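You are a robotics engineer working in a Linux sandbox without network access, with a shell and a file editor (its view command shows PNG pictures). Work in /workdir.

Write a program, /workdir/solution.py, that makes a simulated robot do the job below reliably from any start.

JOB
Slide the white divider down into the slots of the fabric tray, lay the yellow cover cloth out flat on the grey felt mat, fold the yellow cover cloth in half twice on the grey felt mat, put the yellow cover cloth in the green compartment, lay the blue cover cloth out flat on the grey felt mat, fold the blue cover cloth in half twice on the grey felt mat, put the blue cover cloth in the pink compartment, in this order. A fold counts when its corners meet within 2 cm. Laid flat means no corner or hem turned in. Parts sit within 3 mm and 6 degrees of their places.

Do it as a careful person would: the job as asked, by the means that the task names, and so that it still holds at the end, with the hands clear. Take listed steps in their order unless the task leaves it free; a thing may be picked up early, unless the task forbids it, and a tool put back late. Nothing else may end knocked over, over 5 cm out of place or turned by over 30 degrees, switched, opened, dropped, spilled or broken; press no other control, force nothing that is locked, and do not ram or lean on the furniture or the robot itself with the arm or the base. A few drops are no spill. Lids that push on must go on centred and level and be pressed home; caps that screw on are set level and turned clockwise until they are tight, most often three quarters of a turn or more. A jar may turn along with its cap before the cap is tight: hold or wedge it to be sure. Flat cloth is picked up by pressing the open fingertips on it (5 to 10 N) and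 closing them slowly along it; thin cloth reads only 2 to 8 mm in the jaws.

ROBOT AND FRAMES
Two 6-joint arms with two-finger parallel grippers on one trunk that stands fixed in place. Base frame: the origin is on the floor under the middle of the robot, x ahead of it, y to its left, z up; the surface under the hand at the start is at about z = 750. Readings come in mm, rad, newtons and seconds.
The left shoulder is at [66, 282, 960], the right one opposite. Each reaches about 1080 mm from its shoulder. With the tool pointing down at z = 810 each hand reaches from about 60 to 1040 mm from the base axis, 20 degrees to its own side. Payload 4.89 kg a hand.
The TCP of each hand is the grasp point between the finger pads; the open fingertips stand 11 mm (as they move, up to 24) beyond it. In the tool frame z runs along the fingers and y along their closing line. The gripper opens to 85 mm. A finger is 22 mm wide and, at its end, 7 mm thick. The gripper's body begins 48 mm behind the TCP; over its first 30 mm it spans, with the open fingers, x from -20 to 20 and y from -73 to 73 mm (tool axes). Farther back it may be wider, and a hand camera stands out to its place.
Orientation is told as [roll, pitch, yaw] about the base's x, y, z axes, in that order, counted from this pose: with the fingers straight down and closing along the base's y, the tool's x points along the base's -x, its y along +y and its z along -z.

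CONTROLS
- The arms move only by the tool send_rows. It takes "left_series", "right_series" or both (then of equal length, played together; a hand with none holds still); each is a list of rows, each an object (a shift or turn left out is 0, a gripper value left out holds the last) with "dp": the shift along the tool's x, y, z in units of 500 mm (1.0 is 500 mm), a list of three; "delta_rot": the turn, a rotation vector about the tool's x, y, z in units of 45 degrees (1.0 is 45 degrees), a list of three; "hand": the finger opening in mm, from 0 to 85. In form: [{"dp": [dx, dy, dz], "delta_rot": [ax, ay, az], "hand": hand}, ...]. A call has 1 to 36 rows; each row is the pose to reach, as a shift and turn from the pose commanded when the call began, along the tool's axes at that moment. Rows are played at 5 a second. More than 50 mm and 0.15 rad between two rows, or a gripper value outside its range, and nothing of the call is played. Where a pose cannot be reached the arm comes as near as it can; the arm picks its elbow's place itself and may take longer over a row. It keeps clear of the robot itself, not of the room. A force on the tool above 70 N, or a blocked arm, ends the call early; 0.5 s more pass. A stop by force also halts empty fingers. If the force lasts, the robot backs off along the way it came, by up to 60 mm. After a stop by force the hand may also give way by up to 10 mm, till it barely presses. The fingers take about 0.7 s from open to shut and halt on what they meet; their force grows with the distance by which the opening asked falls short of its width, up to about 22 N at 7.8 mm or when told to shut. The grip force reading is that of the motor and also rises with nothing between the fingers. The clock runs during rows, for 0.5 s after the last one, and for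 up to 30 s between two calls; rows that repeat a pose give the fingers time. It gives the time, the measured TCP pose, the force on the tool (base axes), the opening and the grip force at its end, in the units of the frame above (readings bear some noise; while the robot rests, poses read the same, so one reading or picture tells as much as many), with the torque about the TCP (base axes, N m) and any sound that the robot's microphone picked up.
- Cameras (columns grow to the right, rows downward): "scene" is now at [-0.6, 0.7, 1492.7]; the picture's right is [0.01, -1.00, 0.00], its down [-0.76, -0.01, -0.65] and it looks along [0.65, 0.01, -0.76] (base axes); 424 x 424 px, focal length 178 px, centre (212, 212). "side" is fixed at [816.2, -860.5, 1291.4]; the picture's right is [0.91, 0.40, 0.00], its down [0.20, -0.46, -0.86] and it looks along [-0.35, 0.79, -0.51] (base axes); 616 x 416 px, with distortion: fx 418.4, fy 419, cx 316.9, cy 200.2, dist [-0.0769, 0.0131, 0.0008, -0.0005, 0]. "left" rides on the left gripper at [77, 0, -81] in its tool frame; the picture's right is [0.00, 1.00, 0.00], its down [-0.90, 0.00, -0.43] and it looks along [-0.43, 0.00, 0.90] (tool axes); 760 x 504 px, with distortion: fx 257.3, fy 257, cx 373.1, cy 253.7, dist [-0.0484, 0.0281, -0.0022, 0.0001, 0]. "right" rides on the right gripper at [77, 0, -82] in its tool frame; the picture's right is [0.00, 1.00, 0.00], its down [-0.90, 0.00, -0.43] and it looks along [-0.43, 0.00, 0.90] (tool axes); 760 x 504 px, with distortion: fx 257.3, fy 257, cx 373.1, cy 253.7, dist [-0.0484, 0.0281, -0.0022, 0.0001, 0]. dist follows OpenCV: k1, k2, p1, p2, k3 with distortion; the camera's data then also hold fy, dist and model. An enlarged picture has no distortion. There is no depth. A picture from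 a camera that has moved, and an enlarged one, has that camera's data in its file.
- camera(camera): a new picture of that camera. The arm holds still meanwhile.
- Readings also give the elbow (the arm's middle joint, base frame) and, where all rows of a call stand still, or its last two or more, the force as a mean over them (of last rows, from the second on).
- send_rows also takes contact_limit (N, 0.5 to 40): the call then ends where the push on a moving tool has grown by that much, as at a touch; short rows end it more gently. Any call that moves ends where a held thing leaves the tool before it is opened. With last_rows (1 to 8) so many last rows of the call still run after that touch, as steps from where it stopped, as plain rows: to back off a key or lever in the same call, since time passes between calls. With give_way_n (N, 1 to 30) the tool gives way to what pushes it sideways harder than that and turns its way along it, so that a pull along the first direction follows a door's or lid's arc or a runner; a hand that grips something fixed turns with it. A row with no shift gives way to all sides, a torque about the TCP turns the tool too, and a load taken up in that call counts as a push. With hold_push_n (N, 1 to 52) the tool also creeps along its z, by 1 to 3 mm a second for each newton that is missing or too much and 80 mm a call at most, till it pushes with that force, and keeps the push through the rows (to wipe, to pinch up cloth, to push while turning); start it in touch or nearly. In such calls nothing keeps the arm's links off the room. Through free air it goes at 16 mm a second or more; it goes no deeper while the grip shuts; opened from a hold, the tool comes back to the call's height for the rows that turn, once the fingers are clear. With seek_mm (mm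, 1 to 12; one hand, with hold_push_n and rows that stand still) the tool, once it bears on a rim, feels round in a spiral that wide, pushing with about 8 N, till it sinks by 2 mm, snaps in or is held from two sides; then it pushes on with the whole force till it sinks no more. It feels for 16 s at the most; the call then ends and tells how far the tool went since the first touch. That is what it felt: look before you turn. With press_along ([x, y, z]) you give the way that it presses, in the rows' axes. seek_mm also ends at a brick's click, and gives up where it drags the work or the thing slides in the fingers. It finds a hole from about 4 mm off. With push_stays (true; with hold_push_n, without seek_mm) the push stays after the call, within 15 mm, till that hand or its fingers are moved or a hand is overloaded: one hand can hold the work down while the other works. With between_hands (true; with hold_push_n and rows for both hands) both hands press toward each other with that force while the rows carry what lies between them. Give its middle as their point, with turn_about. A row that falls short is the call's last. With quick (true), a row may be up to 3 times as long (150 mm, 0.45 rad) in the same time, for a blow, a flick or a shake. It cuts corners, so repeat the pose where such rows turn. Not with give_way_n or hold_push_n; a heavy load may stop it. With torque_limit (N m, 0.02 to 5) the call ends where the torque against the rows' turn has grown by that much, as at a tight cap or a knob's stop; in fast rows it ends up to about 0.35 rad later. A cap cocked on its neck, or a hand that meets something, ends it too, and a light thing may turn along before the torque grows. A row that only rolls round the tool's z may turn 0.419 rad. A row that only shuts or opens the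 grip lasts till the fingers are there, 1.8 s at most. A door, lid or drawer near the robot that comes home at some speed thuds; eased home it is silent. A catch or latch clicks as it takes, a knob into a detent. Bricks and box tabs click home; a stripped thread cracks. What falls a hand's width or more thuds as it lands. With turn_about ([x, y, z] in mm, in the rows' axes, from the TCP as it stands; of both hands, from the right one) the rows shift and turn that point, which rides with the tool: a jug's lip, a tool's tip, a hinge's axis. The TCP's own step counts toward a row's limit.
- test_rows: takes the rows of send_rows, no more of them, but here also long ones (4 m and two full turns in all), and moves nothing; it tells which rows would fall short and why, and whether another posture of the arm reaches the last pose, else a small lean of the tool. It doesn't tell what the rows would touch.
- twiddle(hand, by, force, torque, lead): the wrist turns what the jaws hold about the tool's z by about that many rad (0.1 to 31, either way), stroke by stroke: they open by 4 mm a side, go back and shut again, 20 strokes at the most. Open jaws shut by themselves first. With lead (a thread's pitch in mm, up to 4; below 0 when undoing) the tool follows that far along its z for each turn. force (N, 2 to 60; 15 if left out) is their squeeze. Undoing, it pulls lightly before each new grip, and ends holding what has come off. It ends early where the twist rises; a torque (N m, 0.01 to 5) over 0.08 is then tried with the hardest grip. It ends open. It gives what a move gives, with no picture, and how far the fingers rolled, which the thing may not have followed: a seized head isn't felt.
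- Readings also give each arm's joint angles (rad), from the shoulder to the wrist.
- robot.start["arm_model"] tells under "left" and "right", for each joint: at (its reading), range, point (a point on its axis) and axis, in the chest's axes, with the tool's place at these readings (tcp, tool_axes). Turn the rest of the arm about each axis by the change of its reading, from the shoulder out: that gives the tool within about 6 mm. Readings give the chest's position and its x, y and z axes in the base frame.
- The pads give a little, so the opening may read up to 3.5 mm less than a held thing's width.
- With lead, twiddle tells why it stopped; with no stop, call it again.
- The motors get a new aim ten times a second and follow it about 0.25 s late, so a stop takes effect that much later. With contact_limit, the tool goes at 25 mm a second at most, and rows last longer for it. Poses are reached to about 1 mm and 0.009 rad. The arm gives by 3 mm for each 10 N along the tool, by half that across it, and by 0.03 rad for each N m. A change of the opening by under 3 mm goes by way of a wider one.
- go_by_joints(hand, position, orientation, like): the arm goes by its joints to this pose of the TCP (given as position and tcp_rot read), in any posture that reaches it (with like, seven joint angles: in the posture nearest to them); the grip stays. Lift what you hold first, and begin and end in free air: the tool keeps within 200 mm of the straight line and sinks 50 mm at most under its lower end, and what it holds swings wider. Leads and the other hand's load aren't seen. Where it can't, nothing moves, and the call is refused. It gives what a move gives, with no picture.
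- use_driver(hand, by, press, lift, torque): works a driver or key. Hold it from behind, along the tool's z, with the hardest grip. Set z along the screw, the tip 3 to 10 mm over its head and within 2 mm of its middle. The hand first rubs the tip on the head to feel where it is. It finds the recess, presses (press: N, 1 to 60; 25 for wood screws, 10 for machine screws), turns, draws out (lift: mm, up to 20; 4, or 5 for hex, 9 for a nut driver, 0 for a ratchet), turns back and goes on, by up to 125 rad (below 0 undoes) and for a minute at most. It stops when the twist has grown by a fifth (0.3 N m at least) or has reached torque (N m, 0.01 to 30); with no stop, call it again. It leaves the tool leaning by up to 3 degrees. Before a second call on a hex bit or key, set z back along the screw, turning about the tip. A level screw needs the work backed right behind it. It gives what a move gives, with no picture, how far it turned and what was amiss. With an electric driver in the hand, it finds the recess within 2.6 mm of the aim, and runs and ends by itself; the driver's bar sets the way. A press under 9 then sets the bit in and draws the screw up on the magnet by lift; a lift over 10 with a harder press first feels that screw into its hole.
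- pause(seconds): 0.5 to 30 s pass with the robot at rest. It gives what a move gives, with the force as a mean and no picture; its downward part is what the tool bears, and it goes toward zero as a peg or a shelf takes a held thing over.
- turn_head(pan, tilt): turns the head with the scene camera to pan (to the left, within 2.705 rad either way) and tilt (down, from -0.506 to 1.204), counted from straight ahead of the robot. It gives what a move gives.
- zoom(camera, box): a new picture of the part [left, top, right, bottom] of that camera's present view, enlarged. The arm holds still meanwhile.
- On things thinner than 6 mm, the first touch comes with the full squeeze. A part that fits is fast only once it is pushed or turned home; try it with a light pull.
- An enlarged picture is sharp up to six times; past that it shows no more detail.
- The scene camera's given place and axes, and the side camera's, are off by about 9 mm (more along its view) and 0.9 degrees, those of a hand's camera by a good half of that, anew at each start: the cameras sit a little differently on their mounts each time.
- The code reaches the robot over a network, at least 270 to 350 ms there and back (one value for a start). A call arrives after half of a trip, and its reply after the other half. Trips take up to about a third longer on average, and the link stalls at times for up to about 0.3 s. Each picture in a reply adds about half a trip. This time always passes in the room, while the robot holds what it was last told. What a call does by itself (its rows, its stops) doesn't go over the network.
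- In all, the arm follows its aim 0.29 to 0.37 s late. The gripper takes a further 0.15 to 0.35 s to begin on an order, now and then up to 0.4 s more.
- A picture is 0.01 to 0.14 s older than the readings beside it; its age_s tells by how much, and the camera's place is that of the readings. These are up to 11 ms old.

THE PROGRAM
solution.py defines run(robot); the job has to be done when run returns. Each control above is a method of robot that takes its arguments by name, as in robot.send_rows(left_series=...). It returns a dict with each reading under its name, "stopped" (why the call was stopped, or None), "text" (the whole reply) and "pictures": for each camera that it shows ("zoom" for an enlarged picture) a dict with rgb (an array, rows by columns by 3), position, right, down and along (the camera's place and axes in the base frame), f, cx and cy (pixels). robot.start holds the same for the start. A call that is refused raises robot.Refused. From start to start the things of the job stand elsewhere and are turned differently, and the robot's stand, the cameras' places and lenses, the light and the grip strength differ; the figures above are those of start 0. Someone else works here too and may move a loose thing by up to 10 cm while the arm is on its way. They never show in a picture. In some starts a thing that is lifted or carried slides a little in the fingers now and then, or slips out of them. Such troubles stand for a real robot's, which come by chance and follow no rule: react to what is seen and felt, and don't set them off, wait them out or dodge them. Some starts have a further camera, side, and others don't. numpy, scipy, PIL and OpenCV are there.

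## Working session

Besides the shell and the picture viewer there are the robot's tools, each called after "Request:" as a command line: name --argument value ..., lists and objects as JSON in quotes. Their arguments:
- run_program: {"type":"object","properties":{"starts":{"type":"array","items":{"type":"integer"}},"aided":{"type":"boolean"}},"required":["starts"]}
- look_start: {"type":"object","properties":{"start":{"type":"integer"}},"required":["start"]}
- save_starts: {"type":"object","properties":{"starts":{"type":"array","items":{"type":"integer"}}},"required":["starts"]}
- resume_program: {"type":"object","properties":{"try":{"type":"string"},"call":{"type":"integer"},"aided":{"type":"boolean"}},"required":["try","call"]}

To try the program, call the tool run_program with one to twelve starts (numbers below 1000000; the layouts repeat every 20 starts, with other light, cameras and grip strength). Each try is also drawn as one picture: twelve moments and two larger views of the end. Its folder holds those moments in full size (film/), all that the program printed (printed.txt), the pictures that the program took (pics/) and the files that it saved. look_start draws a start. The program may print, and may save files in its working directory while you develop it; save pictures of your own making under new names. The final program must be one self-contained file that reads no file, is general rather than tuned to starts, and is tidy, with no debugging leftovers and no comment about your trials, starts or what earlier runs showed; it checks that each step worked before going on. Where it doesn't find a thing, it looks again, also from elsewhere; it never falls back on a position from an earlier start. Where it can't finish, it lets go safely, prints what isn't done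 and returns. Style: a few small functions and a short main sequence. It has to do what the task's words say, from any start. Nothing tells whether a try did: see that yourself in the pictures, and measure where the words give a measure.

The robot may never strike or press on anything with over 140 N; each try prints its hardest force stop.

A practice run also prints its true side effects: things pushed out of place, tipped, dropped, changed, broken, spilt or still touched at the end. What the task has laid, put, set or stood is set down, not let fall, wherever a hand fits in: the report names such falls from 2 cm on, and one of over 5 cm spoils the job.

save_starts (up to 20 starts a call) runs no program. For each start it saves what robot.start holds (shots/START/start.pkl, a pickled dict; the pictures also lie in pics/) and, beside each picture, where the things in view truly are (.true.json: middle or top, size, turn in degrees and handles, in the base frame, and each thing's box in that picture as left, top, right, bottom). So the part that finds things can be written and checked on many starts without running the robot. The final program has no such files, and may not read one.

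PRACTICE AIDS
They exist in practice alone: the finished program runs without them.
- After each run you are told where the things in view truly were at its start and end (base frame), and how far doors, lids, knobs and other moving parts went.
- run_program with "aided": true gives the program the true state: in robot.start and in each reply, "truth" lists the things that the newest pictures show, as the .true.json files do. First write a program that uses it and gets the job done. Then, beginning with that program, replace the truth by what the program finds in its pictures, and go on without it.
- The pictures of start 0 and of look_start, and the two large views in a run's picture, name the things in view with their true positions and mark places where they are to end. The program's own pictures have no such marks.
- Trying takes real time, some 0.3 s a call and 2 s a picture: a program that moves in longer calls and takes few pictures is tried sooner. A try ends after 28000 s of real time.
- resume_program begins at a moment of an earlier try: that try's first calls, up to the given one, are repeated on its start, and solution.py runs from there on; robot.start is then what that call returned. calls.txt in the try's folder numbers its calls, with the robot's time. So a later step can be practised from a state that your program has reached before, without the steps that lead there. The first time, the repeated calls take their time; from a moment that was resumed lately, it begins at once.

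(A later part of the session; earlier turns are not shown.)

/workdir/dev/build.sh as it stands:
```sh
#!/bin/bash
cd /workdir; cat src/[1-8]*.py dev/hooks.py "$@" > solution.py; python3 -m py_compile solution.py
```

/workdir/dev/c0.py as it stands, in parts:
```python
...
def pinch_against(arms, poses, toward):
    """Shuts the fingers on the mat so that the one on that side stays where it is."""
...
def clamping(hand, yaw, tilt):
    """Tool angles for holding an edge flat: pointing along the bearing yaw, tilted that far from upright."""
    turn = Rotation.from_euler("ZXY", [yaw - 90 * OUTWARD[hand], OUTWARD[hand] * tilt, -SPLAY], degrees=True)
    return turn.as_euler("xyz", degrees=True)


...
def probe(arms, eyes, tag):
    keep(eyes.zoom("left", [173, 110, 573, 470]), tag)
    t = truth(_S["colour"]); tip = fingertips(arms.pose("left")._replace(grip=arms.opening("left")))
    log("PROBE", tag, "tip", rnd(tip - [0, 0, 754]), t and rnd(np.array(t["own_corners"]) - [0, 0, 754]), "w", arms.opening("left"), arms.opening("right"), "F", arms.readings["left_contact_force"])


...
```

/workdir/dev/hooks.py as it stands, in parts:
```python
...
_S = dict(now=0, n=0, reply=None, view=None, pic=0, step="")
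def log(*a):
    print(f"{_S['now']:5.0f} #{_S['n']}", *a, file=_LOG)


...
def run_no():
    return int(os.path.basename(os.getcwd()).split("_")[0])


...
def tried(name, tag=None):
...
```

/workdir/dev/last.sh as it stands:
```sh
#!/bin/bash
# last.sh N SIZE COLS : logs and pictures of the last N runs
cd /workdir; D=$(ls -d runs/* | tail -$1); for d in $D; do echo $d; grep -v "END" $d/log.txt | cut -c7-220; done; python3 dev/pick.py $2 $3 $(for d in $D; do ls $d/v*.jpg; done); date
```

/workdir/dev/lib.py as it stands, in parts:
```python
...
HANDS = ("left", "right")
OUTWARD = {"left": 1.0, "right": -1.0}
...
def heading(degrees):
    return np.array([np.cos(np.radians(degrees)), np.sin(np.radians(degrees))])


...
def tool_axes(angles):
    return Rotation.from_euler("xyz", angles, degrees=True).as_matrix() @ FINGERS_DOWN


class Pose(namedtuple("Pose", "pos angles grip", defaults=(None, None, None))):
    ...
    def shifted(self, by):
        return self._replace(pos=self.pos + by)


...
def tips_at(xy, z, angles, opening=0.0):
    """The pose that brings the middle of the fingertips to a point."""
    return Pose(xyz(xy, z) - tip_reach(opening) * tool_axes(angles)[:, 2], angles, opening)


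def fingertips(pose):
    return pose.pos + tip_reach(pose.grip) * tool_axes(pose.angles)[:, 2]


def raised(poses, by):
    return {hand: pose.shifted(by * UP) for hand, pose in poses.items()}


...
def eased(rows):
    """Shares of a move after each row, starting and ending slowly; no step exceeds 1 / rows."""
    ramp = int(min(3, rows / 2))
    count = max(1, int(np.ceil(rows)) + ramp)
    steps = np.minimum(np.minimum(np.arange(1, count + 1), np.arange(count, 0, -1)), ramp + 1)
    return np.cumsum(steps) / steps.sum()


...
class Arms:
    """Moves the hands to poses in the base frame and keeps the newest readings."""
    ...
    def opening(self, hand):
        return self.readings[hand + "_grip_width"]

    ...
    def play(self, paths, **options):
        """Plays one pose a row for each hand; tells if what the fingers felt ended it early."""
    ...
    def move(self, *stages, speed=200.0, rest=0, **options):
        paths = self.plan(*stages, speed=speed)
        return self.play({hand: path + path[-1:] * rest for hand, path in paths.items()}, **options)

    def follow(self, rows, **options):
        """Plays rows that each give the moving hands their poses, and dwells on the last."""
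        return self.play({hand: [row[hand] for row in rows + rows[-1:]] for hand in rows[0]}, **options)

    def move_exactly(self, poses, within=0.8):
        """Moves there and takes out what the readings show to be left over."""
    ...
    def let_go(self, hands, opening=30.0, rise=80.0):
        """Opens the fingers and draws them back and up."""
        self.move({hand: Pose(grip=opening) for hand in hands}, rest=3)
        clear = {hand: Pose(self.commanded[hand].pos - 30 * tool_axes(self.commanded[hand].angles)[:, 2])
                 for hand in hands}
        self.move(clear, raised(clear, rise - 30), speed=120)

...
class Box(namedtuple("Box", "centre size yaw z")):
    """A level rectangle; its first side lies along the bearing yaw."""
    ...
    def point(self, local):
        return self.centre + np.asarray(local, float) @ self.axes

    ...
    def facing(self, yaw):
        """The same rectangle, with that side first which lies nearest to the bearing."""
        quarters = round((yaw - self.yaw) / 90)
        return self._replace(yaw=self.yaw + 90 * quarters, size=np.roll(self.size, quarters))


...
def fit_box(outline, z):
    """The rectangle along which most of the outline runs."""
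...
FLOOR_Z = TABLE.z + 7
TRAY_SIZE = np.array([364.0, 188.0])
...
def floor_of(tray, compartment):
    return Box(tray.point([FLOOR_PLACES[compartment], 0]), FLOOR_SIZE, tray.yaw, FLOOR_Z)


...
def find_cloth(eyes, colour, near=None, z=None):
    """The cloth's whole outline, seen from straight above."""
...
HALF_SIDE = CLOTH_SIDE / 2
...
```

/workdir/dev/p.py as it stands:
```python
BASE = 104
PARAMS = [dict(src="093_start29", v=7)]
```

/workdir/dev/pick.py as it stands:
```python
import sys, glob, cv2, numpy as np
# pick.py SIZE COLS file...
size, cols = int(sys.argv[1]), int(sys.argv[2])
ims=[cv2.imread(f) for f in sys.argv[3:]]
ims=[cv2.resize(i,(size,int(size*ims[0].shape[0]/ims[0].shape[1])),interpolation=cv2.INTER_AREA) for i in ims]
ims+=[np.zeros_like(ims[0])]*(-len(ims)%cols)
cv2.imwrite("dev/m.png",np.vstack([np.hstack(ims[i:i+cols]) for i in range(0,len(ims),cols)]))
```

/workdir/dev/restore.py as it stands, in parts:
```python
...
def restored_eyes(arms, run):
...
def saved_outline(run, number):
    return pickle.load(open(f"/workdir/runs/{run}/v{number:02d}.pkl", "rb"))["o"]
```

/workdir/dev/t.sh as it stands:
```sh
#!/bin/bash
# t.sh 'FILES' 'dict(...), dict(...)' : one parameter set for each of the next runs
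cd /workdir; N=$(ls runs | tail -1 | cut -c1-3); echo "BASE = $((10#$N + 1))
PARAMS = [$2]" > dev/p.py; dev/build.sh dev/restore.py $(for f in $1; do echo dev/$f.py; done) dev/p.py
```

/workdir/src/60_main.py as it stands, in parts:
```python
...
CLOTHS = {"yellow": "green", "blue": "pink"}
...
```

Request:
resume_program --try "093_start29" --call 127 --aided true

```text
start 29: the program ran to its end; ended at 443 s after 47 calls; force stops 0; side effects: none; picture: runs/104_start29/film.png
truly, at the start (base frame, mm): white divider middle [547.0, -490.0, 779.0], turned 24.0 degrees; yellow cover cloth middle [556.0, 307.0, 767.0], its own corners [[517.0, 301.0, 752.0], [540.0, 397.0, 751.0], [505.0, 247.0, 774.0], [600.0, 181.0, 751.0]], 27% lying open; grey felt mat top [625.0, -15.0, 754.0], turned -90.0 degrees; green compartment top [723.0, -315.0, 757.0], turned -90.0 degrees; blue cover cloth middle [750.0, 308.0, 766.0], its own corners [[645.0, 335.0, 751.0], [712.0, 268.0, 751.0], [785.0, 182.0, 751.0], [804.0, 389.0, 751.0]], 35% lying open; pink compartment top [544.0, -315.0, 757.0], turned -90.0 degrees; fabric tray middle [633.0, -315.0, 770.0], turned -90.0 degrees; light switch rocker middle [1036.0, 200.0, 1143.0], turned to 7.0 degrees (shut -7.0, open 7.0); slotted stand middle [547.0, -490.0, 760.0], turned -66.0 degrees
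truly, at the end (base frame, mm): white divider middle [633.0, -314.0, 780.0], turned -90.0 degrees; yellow cover cloth middle [734.0, -323.0, 767.0], its own corners [[776.0, -249.0, 758.0], [766.0, -287.0, 758.0], [776.0, -302.0, 758.0], [794.0, -258.0, 765.0]], 26% lying open; grey felt mat top [625.0, -15.0, 754.0], turned -90.0 degrees; green compartment top [723.0, -315.0, 757.0], turned -90.0 degrees; blue cover cloth middle [750.0, 308.0, 766.0], its own corners [[645.0, 335.0, 751.0], [712.0, 268.0, 751.0], [785.0, 182.0, 751.0], [804.0, 389.0, 751.0]], 35% lying open; pink compartment top [544.0, -315.0, 757.0], turned -90.0 degrees; fabric tray middle [633.0, -315.0, 770.0], turned -90.0 degrees; slotted stand middle [546.0, -489.0, 760.0], turned -66.0 degrees
truly, parts that move: light switch rocker turns from -7 (shut) to 7 (open) degrees: 7 at the start, 7 to 7 on the way, 7 at the end
```

```bash
cd /workdir; dev/last.sh 1 330 5 | grep -v '^ \|^[a-z~^]' 
```

```text
#0 PARAMS {'src': '093_start29', 'v': 7}
#5 AGAINST [3.1, 3.2]
#13 SEEN v1 yellow after fold1 A=0.50 box[275,138] around[280,142] short[3,1,2,1] dent-3 | open 0.52 top 765 GAPS [2,6]
#13 CORNERS [[389,36],[389,-99],[663,36]] -0.2
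#16 PROBE under tip [418,24,-9] [[665,34,1],[664,34,3],[388,38,-3],[388,32,-4]] w 50.9 50.1 F [0.3, 0.5, 0.9]
#18 PROBE up tip [425,25,20] [[665,34,1],[664,34,3],[395,35,19],[395,30,15]] w 50.9 50.1 F [0.4, 0.2, -0.5]
#20 PROBE shut tip [408,25,2] [[663,34,1],[662,34,3],[394,34,16],[393,29,16]] w 2.9 2.3 F [0.0, -0.6, 2.3]
#23 PROBE over tip [609,23,35] [[663,34,1],[662,34,3],[623,32,46],[625,27,49]] w 2.6 2.3 F [1.0, 0.6, 0.2]
#24 BELOW [663,35] was [663,36] depth {'left': np.float64(18.239317479137753), 'right': np.float64(17.925065539512957)}
#26 PROBE laid tip [645,22,10] [[663,34,1],[664,33,2],[659,31,21],[661,26,24]] w 2.6 2.3 F [0.4, -0.3, -0.3]
#28 PROBE open tip [632,22,28] [[663,34,1],[665,33,1],[657,32,27],[655,26,32]] w 39.9 40.2 F [0.2, -0.1, -0.3]
#30 PROBE out tip [660,22,29] [[663,34,1],[665,33,2],[667,33,7],[665,29,10]] w 39.9 40.2 F [0.3, -1.3, 0.2]
#33 SEEN v9 yellow after fold2 A=0.25 box[140,140] around[142,142] short[2,2,2,2] dent-2 | open 0.26 top 769 SPREAD 10 flat5 [[-2,2,5],[0,1,6],[2,1,11],[0,-3,14]]
#33 RESULT fold2 True
#38 AGAINST [10.5, 10.7]
#38 HANG 114.44915979475567
#41 PROBE hanging tip [770,-260,178] [[766,-249,48],[764,-287,24],[772,-302,29],[780,-261,67]] w 9.4 8.4 F [-0.3, -0.2, -0.6]
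#47 SEEN v11 yellow after stow A=0.27 box[180,147] around[185,161] short[1,1,0,22] dent-28 | open 0.26 top 790 SPREAD 53 flat53 [[-2,25,8],[-12,-13,8],[-2,-28,8],[16,16,15]]
#47 RESULT stow True
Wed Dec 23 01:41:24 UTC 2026
```

View /workdir/dev/m.png

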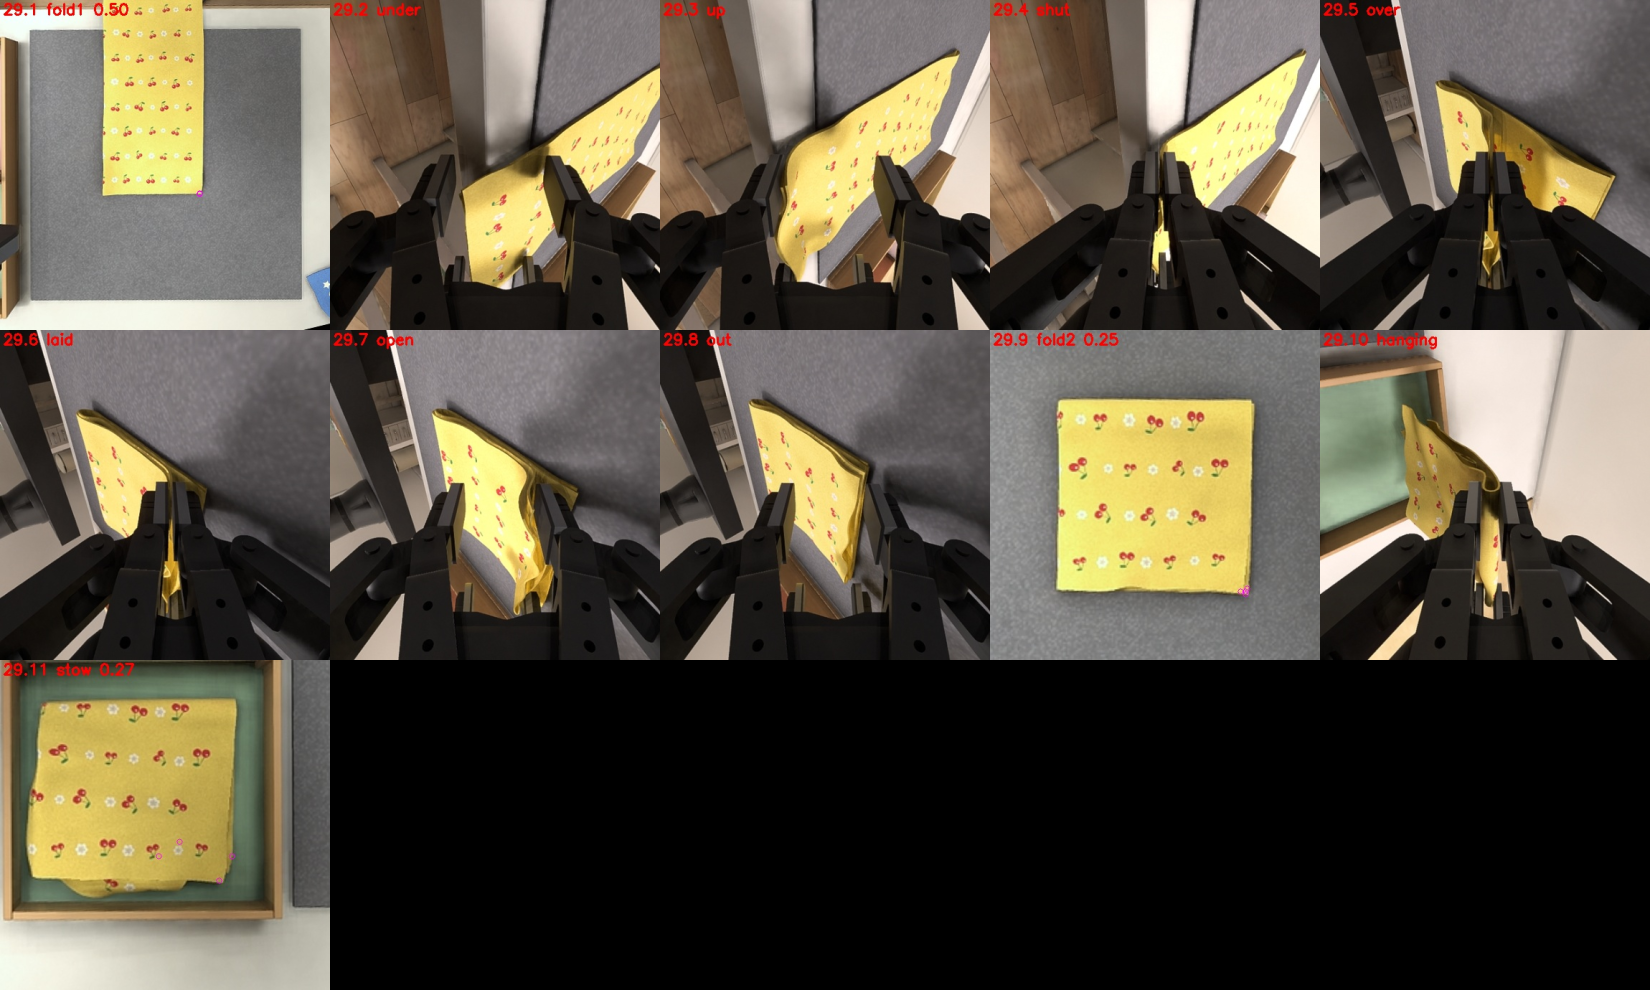

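```bash
cd /workdir; cat > dev/c3.py <<'E'

PIN, WIDE, INSET = 27.0, 44.0, 14.0

def stow(arms, eyes, colour, outline, floor):
    mat = eyes.mat
    box = fit_box(outline, mat.z).facing(0); u, v = box.axes
    span = box.size[1] - 2 * INSET
    yaw = floor.facing(0).yaw
    pinch_against(arms, {h: tips_at(box.point([box.size[0] / 2 - PIN + WIDE / 2, s * span / 2]), mat.z + 9, clamping(h, box.yaw, 0), WIDE) for h, s in OUTWARD.items()}, -u)
    grip = np.mean([fingertips(arms.commanded[h]._replace(grip=0))[:2] for h in HANDS], axis=0)
    hang = (grip - box.point([-box.size[0] / 2, 0])) @ u
    probe(arms, eyes, "pinched")

    def swung(toe, z, yaw, t, up=0):
        run, height = np.interp(t, [0, 0.3, 0.6, 1], [hang, 0.84 * hang, 0.58 * hang, 0.12 * hang]), np.interp(t, [0, 0.3, 0.6, 1], [10, 0.42 * hang, 0.68 * hang, hang + 2])
        return {h: tips_at(toe + run * heading(yaw) + s * span / 2 * heading(yaw + 90), z + height + up, clamping(h, yaw, 0)) for h, s in OUTWARD.items()}

    toe, goal = grip - hang * u, floor.centre - (HALF_SIDE / 2 + 3) * heading(yaw)
    arms.follow([swung(toe, mat.z, box.yaw, t) for t in eased(10)])
    arms.move(swung(toe, mat.z, box.yaw, 1, 60), swung(goal + 10 * heading(yaw), FLOOR_Z, yaw, 1, 60), speed=110, rest=3)
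    probe(arms, eyes, "hanging")
    arms.move(swung(goal + 10 * heading(yaw), FLOOR_Z, yaw, 1, 10), swung(goal, FLOOR_Z, yaw, 1), speed=60)
    arms.follow([swung(goal, FLOOR_Z, yaw, 1 - t) for t in eased(12)])
    probe(arms, eyes, "laid")
    arms.let_go(HANDS, 30)
    return find_cloth(eyes, colour, floor.centre, FLOOR_Z + 8)

tried("stow", "stow")

@guarded
def run(robot):
    P = PARAMS[run_no() - BASE]; log("PARAMS", P); globals().update(P.get("g", {}))
    arms = Arms(robot); eyes = restored_eyes(arms, "093_start29"); mat = eyes.mat; colour = _S["colour"] = "yellow"
    tray = Box(np.array([633.4, -314.8]), TRAY_SIZE, 0.2, FLOOR_Z)
    stow(arms, eyes, colour, saved_outline("104_start29", 9), floor_of(tray, CLOTHS[colour]))
E
dev/t.sh "c0 c3" 'dict()'; sed -n 158,161p runs/104_start29/calls.txt
```

```text
158 389.3 s send_rows
159 395.9 s send_rows
160 396.2 s zoom
161 402.6 s send_rows
```

Request:
resume_program --try "104_start29" --call 160 --aided true

```text
start 29: the program ran to its end; ended at 426 s after 11 calls; force stops 0; side effects: cherry cloth is still touched; picture: runs/105_start29/film.png
truly, at the start (base frame, mm): white divider middle [547.0, -490.0, 779.0], turned 24.0 degrees; yellow cover cloth middle [556.0, 307.0, 767.0], its own corners [[517.0, 301.0, 752.0], [540.0, 397.0, 751.0], [505.0, 247.0, 774.0], [600.0, 181.0, 751.0]], 27% lying open; grey felt mat top [625.0, -15.0, 754.0], turned -90.0 degrees; green compartment top [723.0, -315.0, 757.0], turned -90.0 degrees; blue cover cloth middle [750.0, 308.0, 766.0], its own corners [[645.0, 335.0, 751.0], [712.0, 268.0, 751.0], [785.0, 182.0, 751.0], [804.0, 389.0, 751.0]], 35% lying open; pink compartment top [544.0, -315.0, 757.0], turned -90.0 degrees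; fabric tray middle [633.0, -315.0, 770.0], turned -90.0 degrees; light switch rocker middle [1036.0, 200.0, 1143.0], turned to 7.0 degrees (shut -7.0, open 7.0); slotted stand middle [547.0, -490.0, 760.0], turned -66.0 degrees
truly, at the end (base frame, mm): white divider middle [633.0, -314.0, 780.0], turned -90.0 degrees; yellow cover cloth middle [677.0, -274.0, 791.0], its own corners [[593.0, -178.0, 755.0], [595.0, -177.0, 762.0], [734.0, -355.0, 758.0], [734.0, -254.0, 814.0]], 27% lying open; grey felt mat top [625.0, -15.0, 754.0], turned -90.0 degrees; green compartment top [723.0, -315.0, 757.0], turned -90.0 degrees; blue cover cloth middle [750.0, 308.0, 766.0], its own corners [[645.0, 335.0, 751.0], [712.0, 268.0, 751.0], [785.0, 182.0, 751.0], [804.0, 389.0, 751.0]], 35% lying open; pink compartment top [544.0, -315.0, 757.0], turned -90.0 degrees; fabric tray middle [633.0, -315.0, 770.0], turned -90.0 degrees; slotted stand middle [546.0, -489.0, 760.0], turned -66.0 degrees
truly, parts that move: light switch rocker turns from -7 (shut) to 7 (open) degrees: 7 at the start, 7 to 7 on the way, 7 at the end
```

```bash
cd /workdir; dev/last.sh 1 380 4 | grep -v '^ \|^[a-z~^]' 
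```

```text
#0 PARAMS {}
#5 AGAINST [2.1, 6.2]
#6 PROBE pinched tip [644,22,6] [[663,34,1],[667,32,2],[665,26,8],[644,25,4]] w 2.1 6.2 F [0.3, -0.5, 8.2]
#9 PROBE hanging tip [674,-258,180] [[593,-179,1],[597,-178,1],[713,-364,110],[674,-255,178]] w 2.1 2.5 F [0.2, -0.8, -0.4]
#11 !! left hand out of reach, approached as far as the arm can: row 9 (row 9: joint 3 at its end (1 is at the shoulder); short w=2.1,2.5
#11 MISHAP stow a pose was out of reach w 2.1 2.5
#11 RESULT stow False
#11 EXC Traceback (most recent call last):
(Logged(robot))
= fn(*a, **k)
= fn(*a, **k)

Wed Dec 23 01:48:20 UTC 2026
```

View /workdir/dev/m.png

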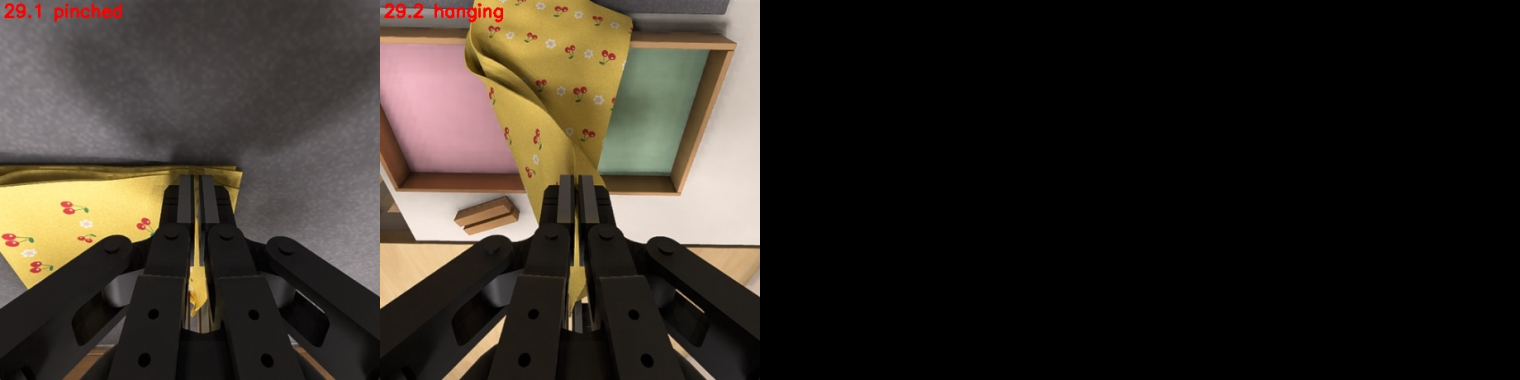

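```bash
cd /workdir; cat > dev/c3.py <<'E'

PIN, WIDE, INSET, END, THICK, PUSH = 30.0, 42.0, 16.0, 1, 5.5, 6.0

def scoop(arms, pins, yaw, end, z):
    def jaws(w, grip=None):
        tilt = -end * min(np.degrees(np.arcsin(THICK / (w + 7))), 13)
        poses = {}
        for h in HANDS:
            a = clamping(h, yaw, tilt); n = tool_axes(a)[:, 1]; n = n * np.sign(n[:2] @ heading(yaw)) * end
            poses[h] = tips_at(pins[h], z, a, w).shifted(n * w / 2)._replace(grip=w if grip is None else grip)
        return poses
    first = jaws(WIDE)
    arms.move(raised(first, 80)); arms.move_exactly(raised(first, 20), 1.5); arms.move(raised(first, 3), speed=80)
    widths = [WIDE] * 3 + list(np.arange(WIDE - 6, 11, -6)) + [10] * 4
    grips = widths[1:-4] + [0] * 5
    off = {h: arms.commanded[h].pos - first[h].pos for h in HANDS}
    arms.play({h: [jaws(w, g)[h].shifted(off[h]) for w, g in zip(widths, grips)] for h in HANDS}, hold_push_n=PUSH,
              press_along=(-tool_axes(first["left"].angles)[2]).tolist() if SHARED else [0, 0, 1])
    log("SCOOP", [arms.opening(h) for h in HANDS], [arms.readings[h + "_grasp_force"] for h in HANDS])

SHARED = False

def stow(arms, eyes, colour, outline, floor):
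    mat = eyes.mat
    box = fit_box(outline, mat.z).facing(0); u, v = box.axes
    span = box.size[1] - 2 * INSET
    yaw = floor.facing(0).yaw
    scoop(arms, {h: box.point([END * (box.size[0] / 2 - PIN), s * span / 2]) for h, s in OUTWARD.items()}, box.yaw, END, mat.z + THICK + 2)
    grip = np.mean([fingertips(arms.commanded[h]._replace(grip=0))[:2] for h in HANDS], axis=0)
    hang = box.size[0] - PIN + 5
    probe(arms, eyes, "pinched")

    def swung(toe, z, yaw, t, up=0, lean=0):
        run, height = np.interp(t, [0, 0.3, 0.6, 1], [hang, 0.84 * hang, 0.58 * hang, 0.12 * hang]), np.interp(t, [0, 0.3, 0.6, 1], [12, 0.42 * hang, 0.68 * hang, hang + 2])
        tilt = lean if END > 0 else 10 + 25 * t
        return {h: tips_at(toe + END * run * heading(yaw) + s * span / 2 * heading(yaw + 90), z + height + up, clamping(h, yaw, tilt)) for h, s in OUTWARD.items()}

    toe, goal = grip - END * hang * u, floor.centre - END * (HALF_SIDE / 2 + 3) * heading(yaw)
    arms.follow([swung(toe, mat.z, box.yaw, t, lean=-13 * (1 - t)) for t in eased(10)])
    arms.move(swung(toe, mat.z, box.yaw, 1, 60), swung(goal + END * 10 * heading(yaw), FLOOR_Z, yaw, 1, 60), speed=110, rest=3)
    probe(arms, eyes, "hanging")
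    arms.move(swung(goal + END * 10 * heading(yaw), FLOOR_Z, yaw, 1, 10), swung(goal, FLOOR_Z, yaw, 1), speed=60)
    arms.follow([swung(goal, FLOOR_Z, yaw, 1 - t, lean=12 * t) for t in eased(12)])
    probe(arms, eyes, "laid")
    arms.let_go(HANDS, 30)
    return find_cloth(eyes, colour, floor.centre, FLOOR_Z + 8)

tried("stow", "stow")

@guarded
def run(robot):
    P = PARAMS[run_no() - BASE]; log("PARAMS", P); globals().update(P)
    arms = Arms(robot); eyes = restored_eyes(arms, "093_start29"); mat = eyes.mat; colour = _S["colour"] = "yellow"
    tray = Box(np.array([633.4, -314.8]), TRAY_SIZE, 0.2, FLOOR_Z)
    stow(arms, eyes, colour, saved_outline("104_start29", 9), floor_of(tray, CLOTHS[colour]))
E
dev/t.sh "c0 c3" 'dict(END=1), dict(END=-1, INSET=20)'
```

```text
(no output)
```

Request:
resume_program --try "104_start29" --call 160 --aided true

```text
start 29: the program ran to its end; ended at 439 s after 15 calls; force stops 0; side effects: none; picture: runs/106_start29/film.png
truly, at the start (base frame, mm): white divider middle [547.0, -490.0, 779.0], turned 24.0 degrees; yellow cover cloth middle [556.0, 307.0, 767.0], its own corners [[517.0, 301.0, 752.0], [540.0, 397.0, 751.0], [505.0, 247.0, 774.0], [600.0, 181.0, 751.0]], 27% lying open; grey felt mat top [625.0, -15.0, 754.0], turned -90.0 degrees; green compartment top [723.0, -315.0, 757.0], turned -90.0 degrees; blue cover cloth middle [750.0, 308.0, 766.0], its own corners [[645.0, 335.0, 751.0], [712.0, 268.0, 751.0], [785.0, 182.0, 751.0], [804.0, 389.0, 751.0]], 35% lying open; pink compartment top [544.0, -315.0, 757.0], turned -90.0 degrees; fabric tray middle [633.0, -315.0, 770.0], turned -90.0 degrees; light switch rocker middle [1036.0, 200.0, 1143.0], turned to 7.0 degrees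 (shut -7.0, open 7.0); slotted stand middle [547.0, -490.0, 760.0], turned -66.0 degrees
truly, at the end (base frame, mm): white divider middle [633.0, -314.0, 780.0], turned -90.0 degrees; yellow cover cloth middle [694.0, -268.0, 776.0], its own corners [[596.0, -189.0, 760.0], [599.0, -189.0, 763.0], [785.0, -252.0, 758.0], [784.0, -255.0, 762.0]], 30% lying open; grey felt mat top [625.0, -15.0, 754.0], turned -90.0 degrees; green compartment top [723.0, -315.0, 757.0], turned -90.0 degrees; blue cover cloth middle [750.0, 308.0, 766.0], its own corners [[645.0, 335.0, 751.0], [712.0, 268.0, 751.0], [785.0, 182.0, 751.0], [804.0, 389.0, 751.0]], 35% lying open; pink compartment top [544.0, -315.0, 757.0], turned -90.0 degrees; fabric tray middle [633.0, -315.0, 770.0], turned -90.0 degrees; slotted stand middle [546.0, -489.0, 760.0], turned -66.0 degrees
truly, parts that move: light switch rocker turns from -7 (shut) to 7 (open) degrees: 7 at the start, 7 to 7 on the way, 7 at the end
```

Request:
resume_program --try "104_start29" --call 160 --aided true

```text
start 29: the program ran to its end; ended at 439 s after 15 calls; force stops 0; side effects: none; picture: runs/107_start29/film.png
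truly, at the start (base frame, mm): white divider middle [547.0, -490.0, 779.0], turned 24.0 degrees; yellow cover cloth middle [556.0, 307.0, 767.0], its own corners [[517.0, 301.0, 752.0], [540.0, 397.0, 751.0], [505.0, 247.0, 774.0], [600.0, 181.0, 751.0]], 27% lying open; grey felt mat top [625.0, -15.0, 754.0], turned -90.0 degrees; green compartment top [723.0, -315.0, 757.0], turned -90.0 degrees; blue cover cloth middle [750.0, 308.0, 766.0], its own corners [[645.0, 335.0, 751.0], [712.0, 268.0, 751.0], [785.0, 182.0, 751.0], [804.0, 389.0, 751.0]], 35% lying open; pink compartment top [544.0, -315.0, 757.0], turned -90.0 degrees; fabric tray middle [633.0, -315.0, 770.0], turned -90.0 degrees; light switch rocker middle [1036.0, 200.0, 1143.0], turned to 7.0 degrees (shut -7.0, open 7.0); slotted stand middle [547.0, -490.0, 760.0], turned -66.0 degrees
truly, at the end (base frame, mm): white divider middle [633.0, -314.0, 780.0], turned -90.0 degrees; yellow cover cloth middle [723.0, -316.0, 766.0], its own corners [[756.0, -244.0, 758.0], [794.0, -263.0, 758.0], [802.0, -265.0, 758.0], [791.0, -260.0, 767.0]], 25% lying open; grey felt mat top [625.0, -15.0, 754.0], turned -90.0 degrees; green compartment top [722.0, -315.0, 757.0], turned -90.0 degrees; blue cover cloth middle [750.0, 308.0, 766.0], its own corners [[645.0, 335.0, 751.0], [712.0, 268.0, 751.0], [785.0, 182.0, 751.0], [804.0, 389.0, 751.0]], 35% lying open; pink compartment top [543.0, -315.0, 757.0], turned -90.0 degrees; fabric tray middle [633.0, -315.0, 770.0], turned -90.0 degrees; slotted stand middle [546.0, -489.0, 760.0], turned -66.0 degrees
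truly, parts that move: light switch rocker turns from -7 (shut) to 7 (open) degrees: 7 at the start, 7 to 7 on the way, 7 at the end
```

```bash
cd /workdir; dev/last.sh 2 380 4 | grep -v '^ \|^[a-z~^(=]' 
```

```text
#4 SCOOP [4.2, 8.4] [28.4, 25.9]
#5 PROBE pinched tip [641,20,4] [[645,33,0],[644,28,1],[642,30,3],[643,27,6]] w 4.2 8.4 F [2.2, -0.3, 4.8]
#8 PROBE hanging tip [672,-261,177] [[597,-177,1],[599,-175,1],[673,-251,176],[673,-254,180]] w 4.2 8.0 F [-0.1, 0.4, -0.4]
#11 PROBE laid tip [763,-261,13] [[596,-189,7],[599,-189,10],[764,-251,12],[763,-254,16]] w 4.2 8.3 F [0.4, 0.0, 0.1]
#15 SEEN v4 yellow after stow A=0.30 box[214,213] around[221,221] short[1,34,0,46] dent-86 | open 0.3 top 823 SPREAD 199 flat199 [[-95,32,10],[-92,32,13],[94,-31,8],[93,-34,12]]
#15 RESULT stow True
#4 SCOOP [9.8, 6.8] [25.2, 13.4]
#5 PROBE pinched tip [553,17,4] [[665,34,1],[667,32,1],[669,28,7],[664,25,11]] w 9.8 6.8 F [-0.8, -0.1, 4.5]
#8 PROBE hanging tip [772,-265,178] [[772,-246,49],[774,-248,50],[777,-266,50],[785,-256,69]] w 9.8 6.4 F [-0.1, 0.2, -0.5]
#11 PROBE laid tip [680,-265,14] [[755,-244,4],[790,-261,4],[799,-263,4],[788,-258,13]] w 9.8 6.4 F [0.3, -1.1, 1.2]
#15 SEEN v4 yellow after stow A=0.29 box[180,148] around[186,155] short[2,1,1,23] dent-31 | open 0.25 top 782 SPREAD 51 flat51 [[-30,14,8],[8,-5,8],[16,-7,8],[5,-2,17]]
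#15 RESULT stow True
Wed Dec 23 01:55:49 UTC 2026
```

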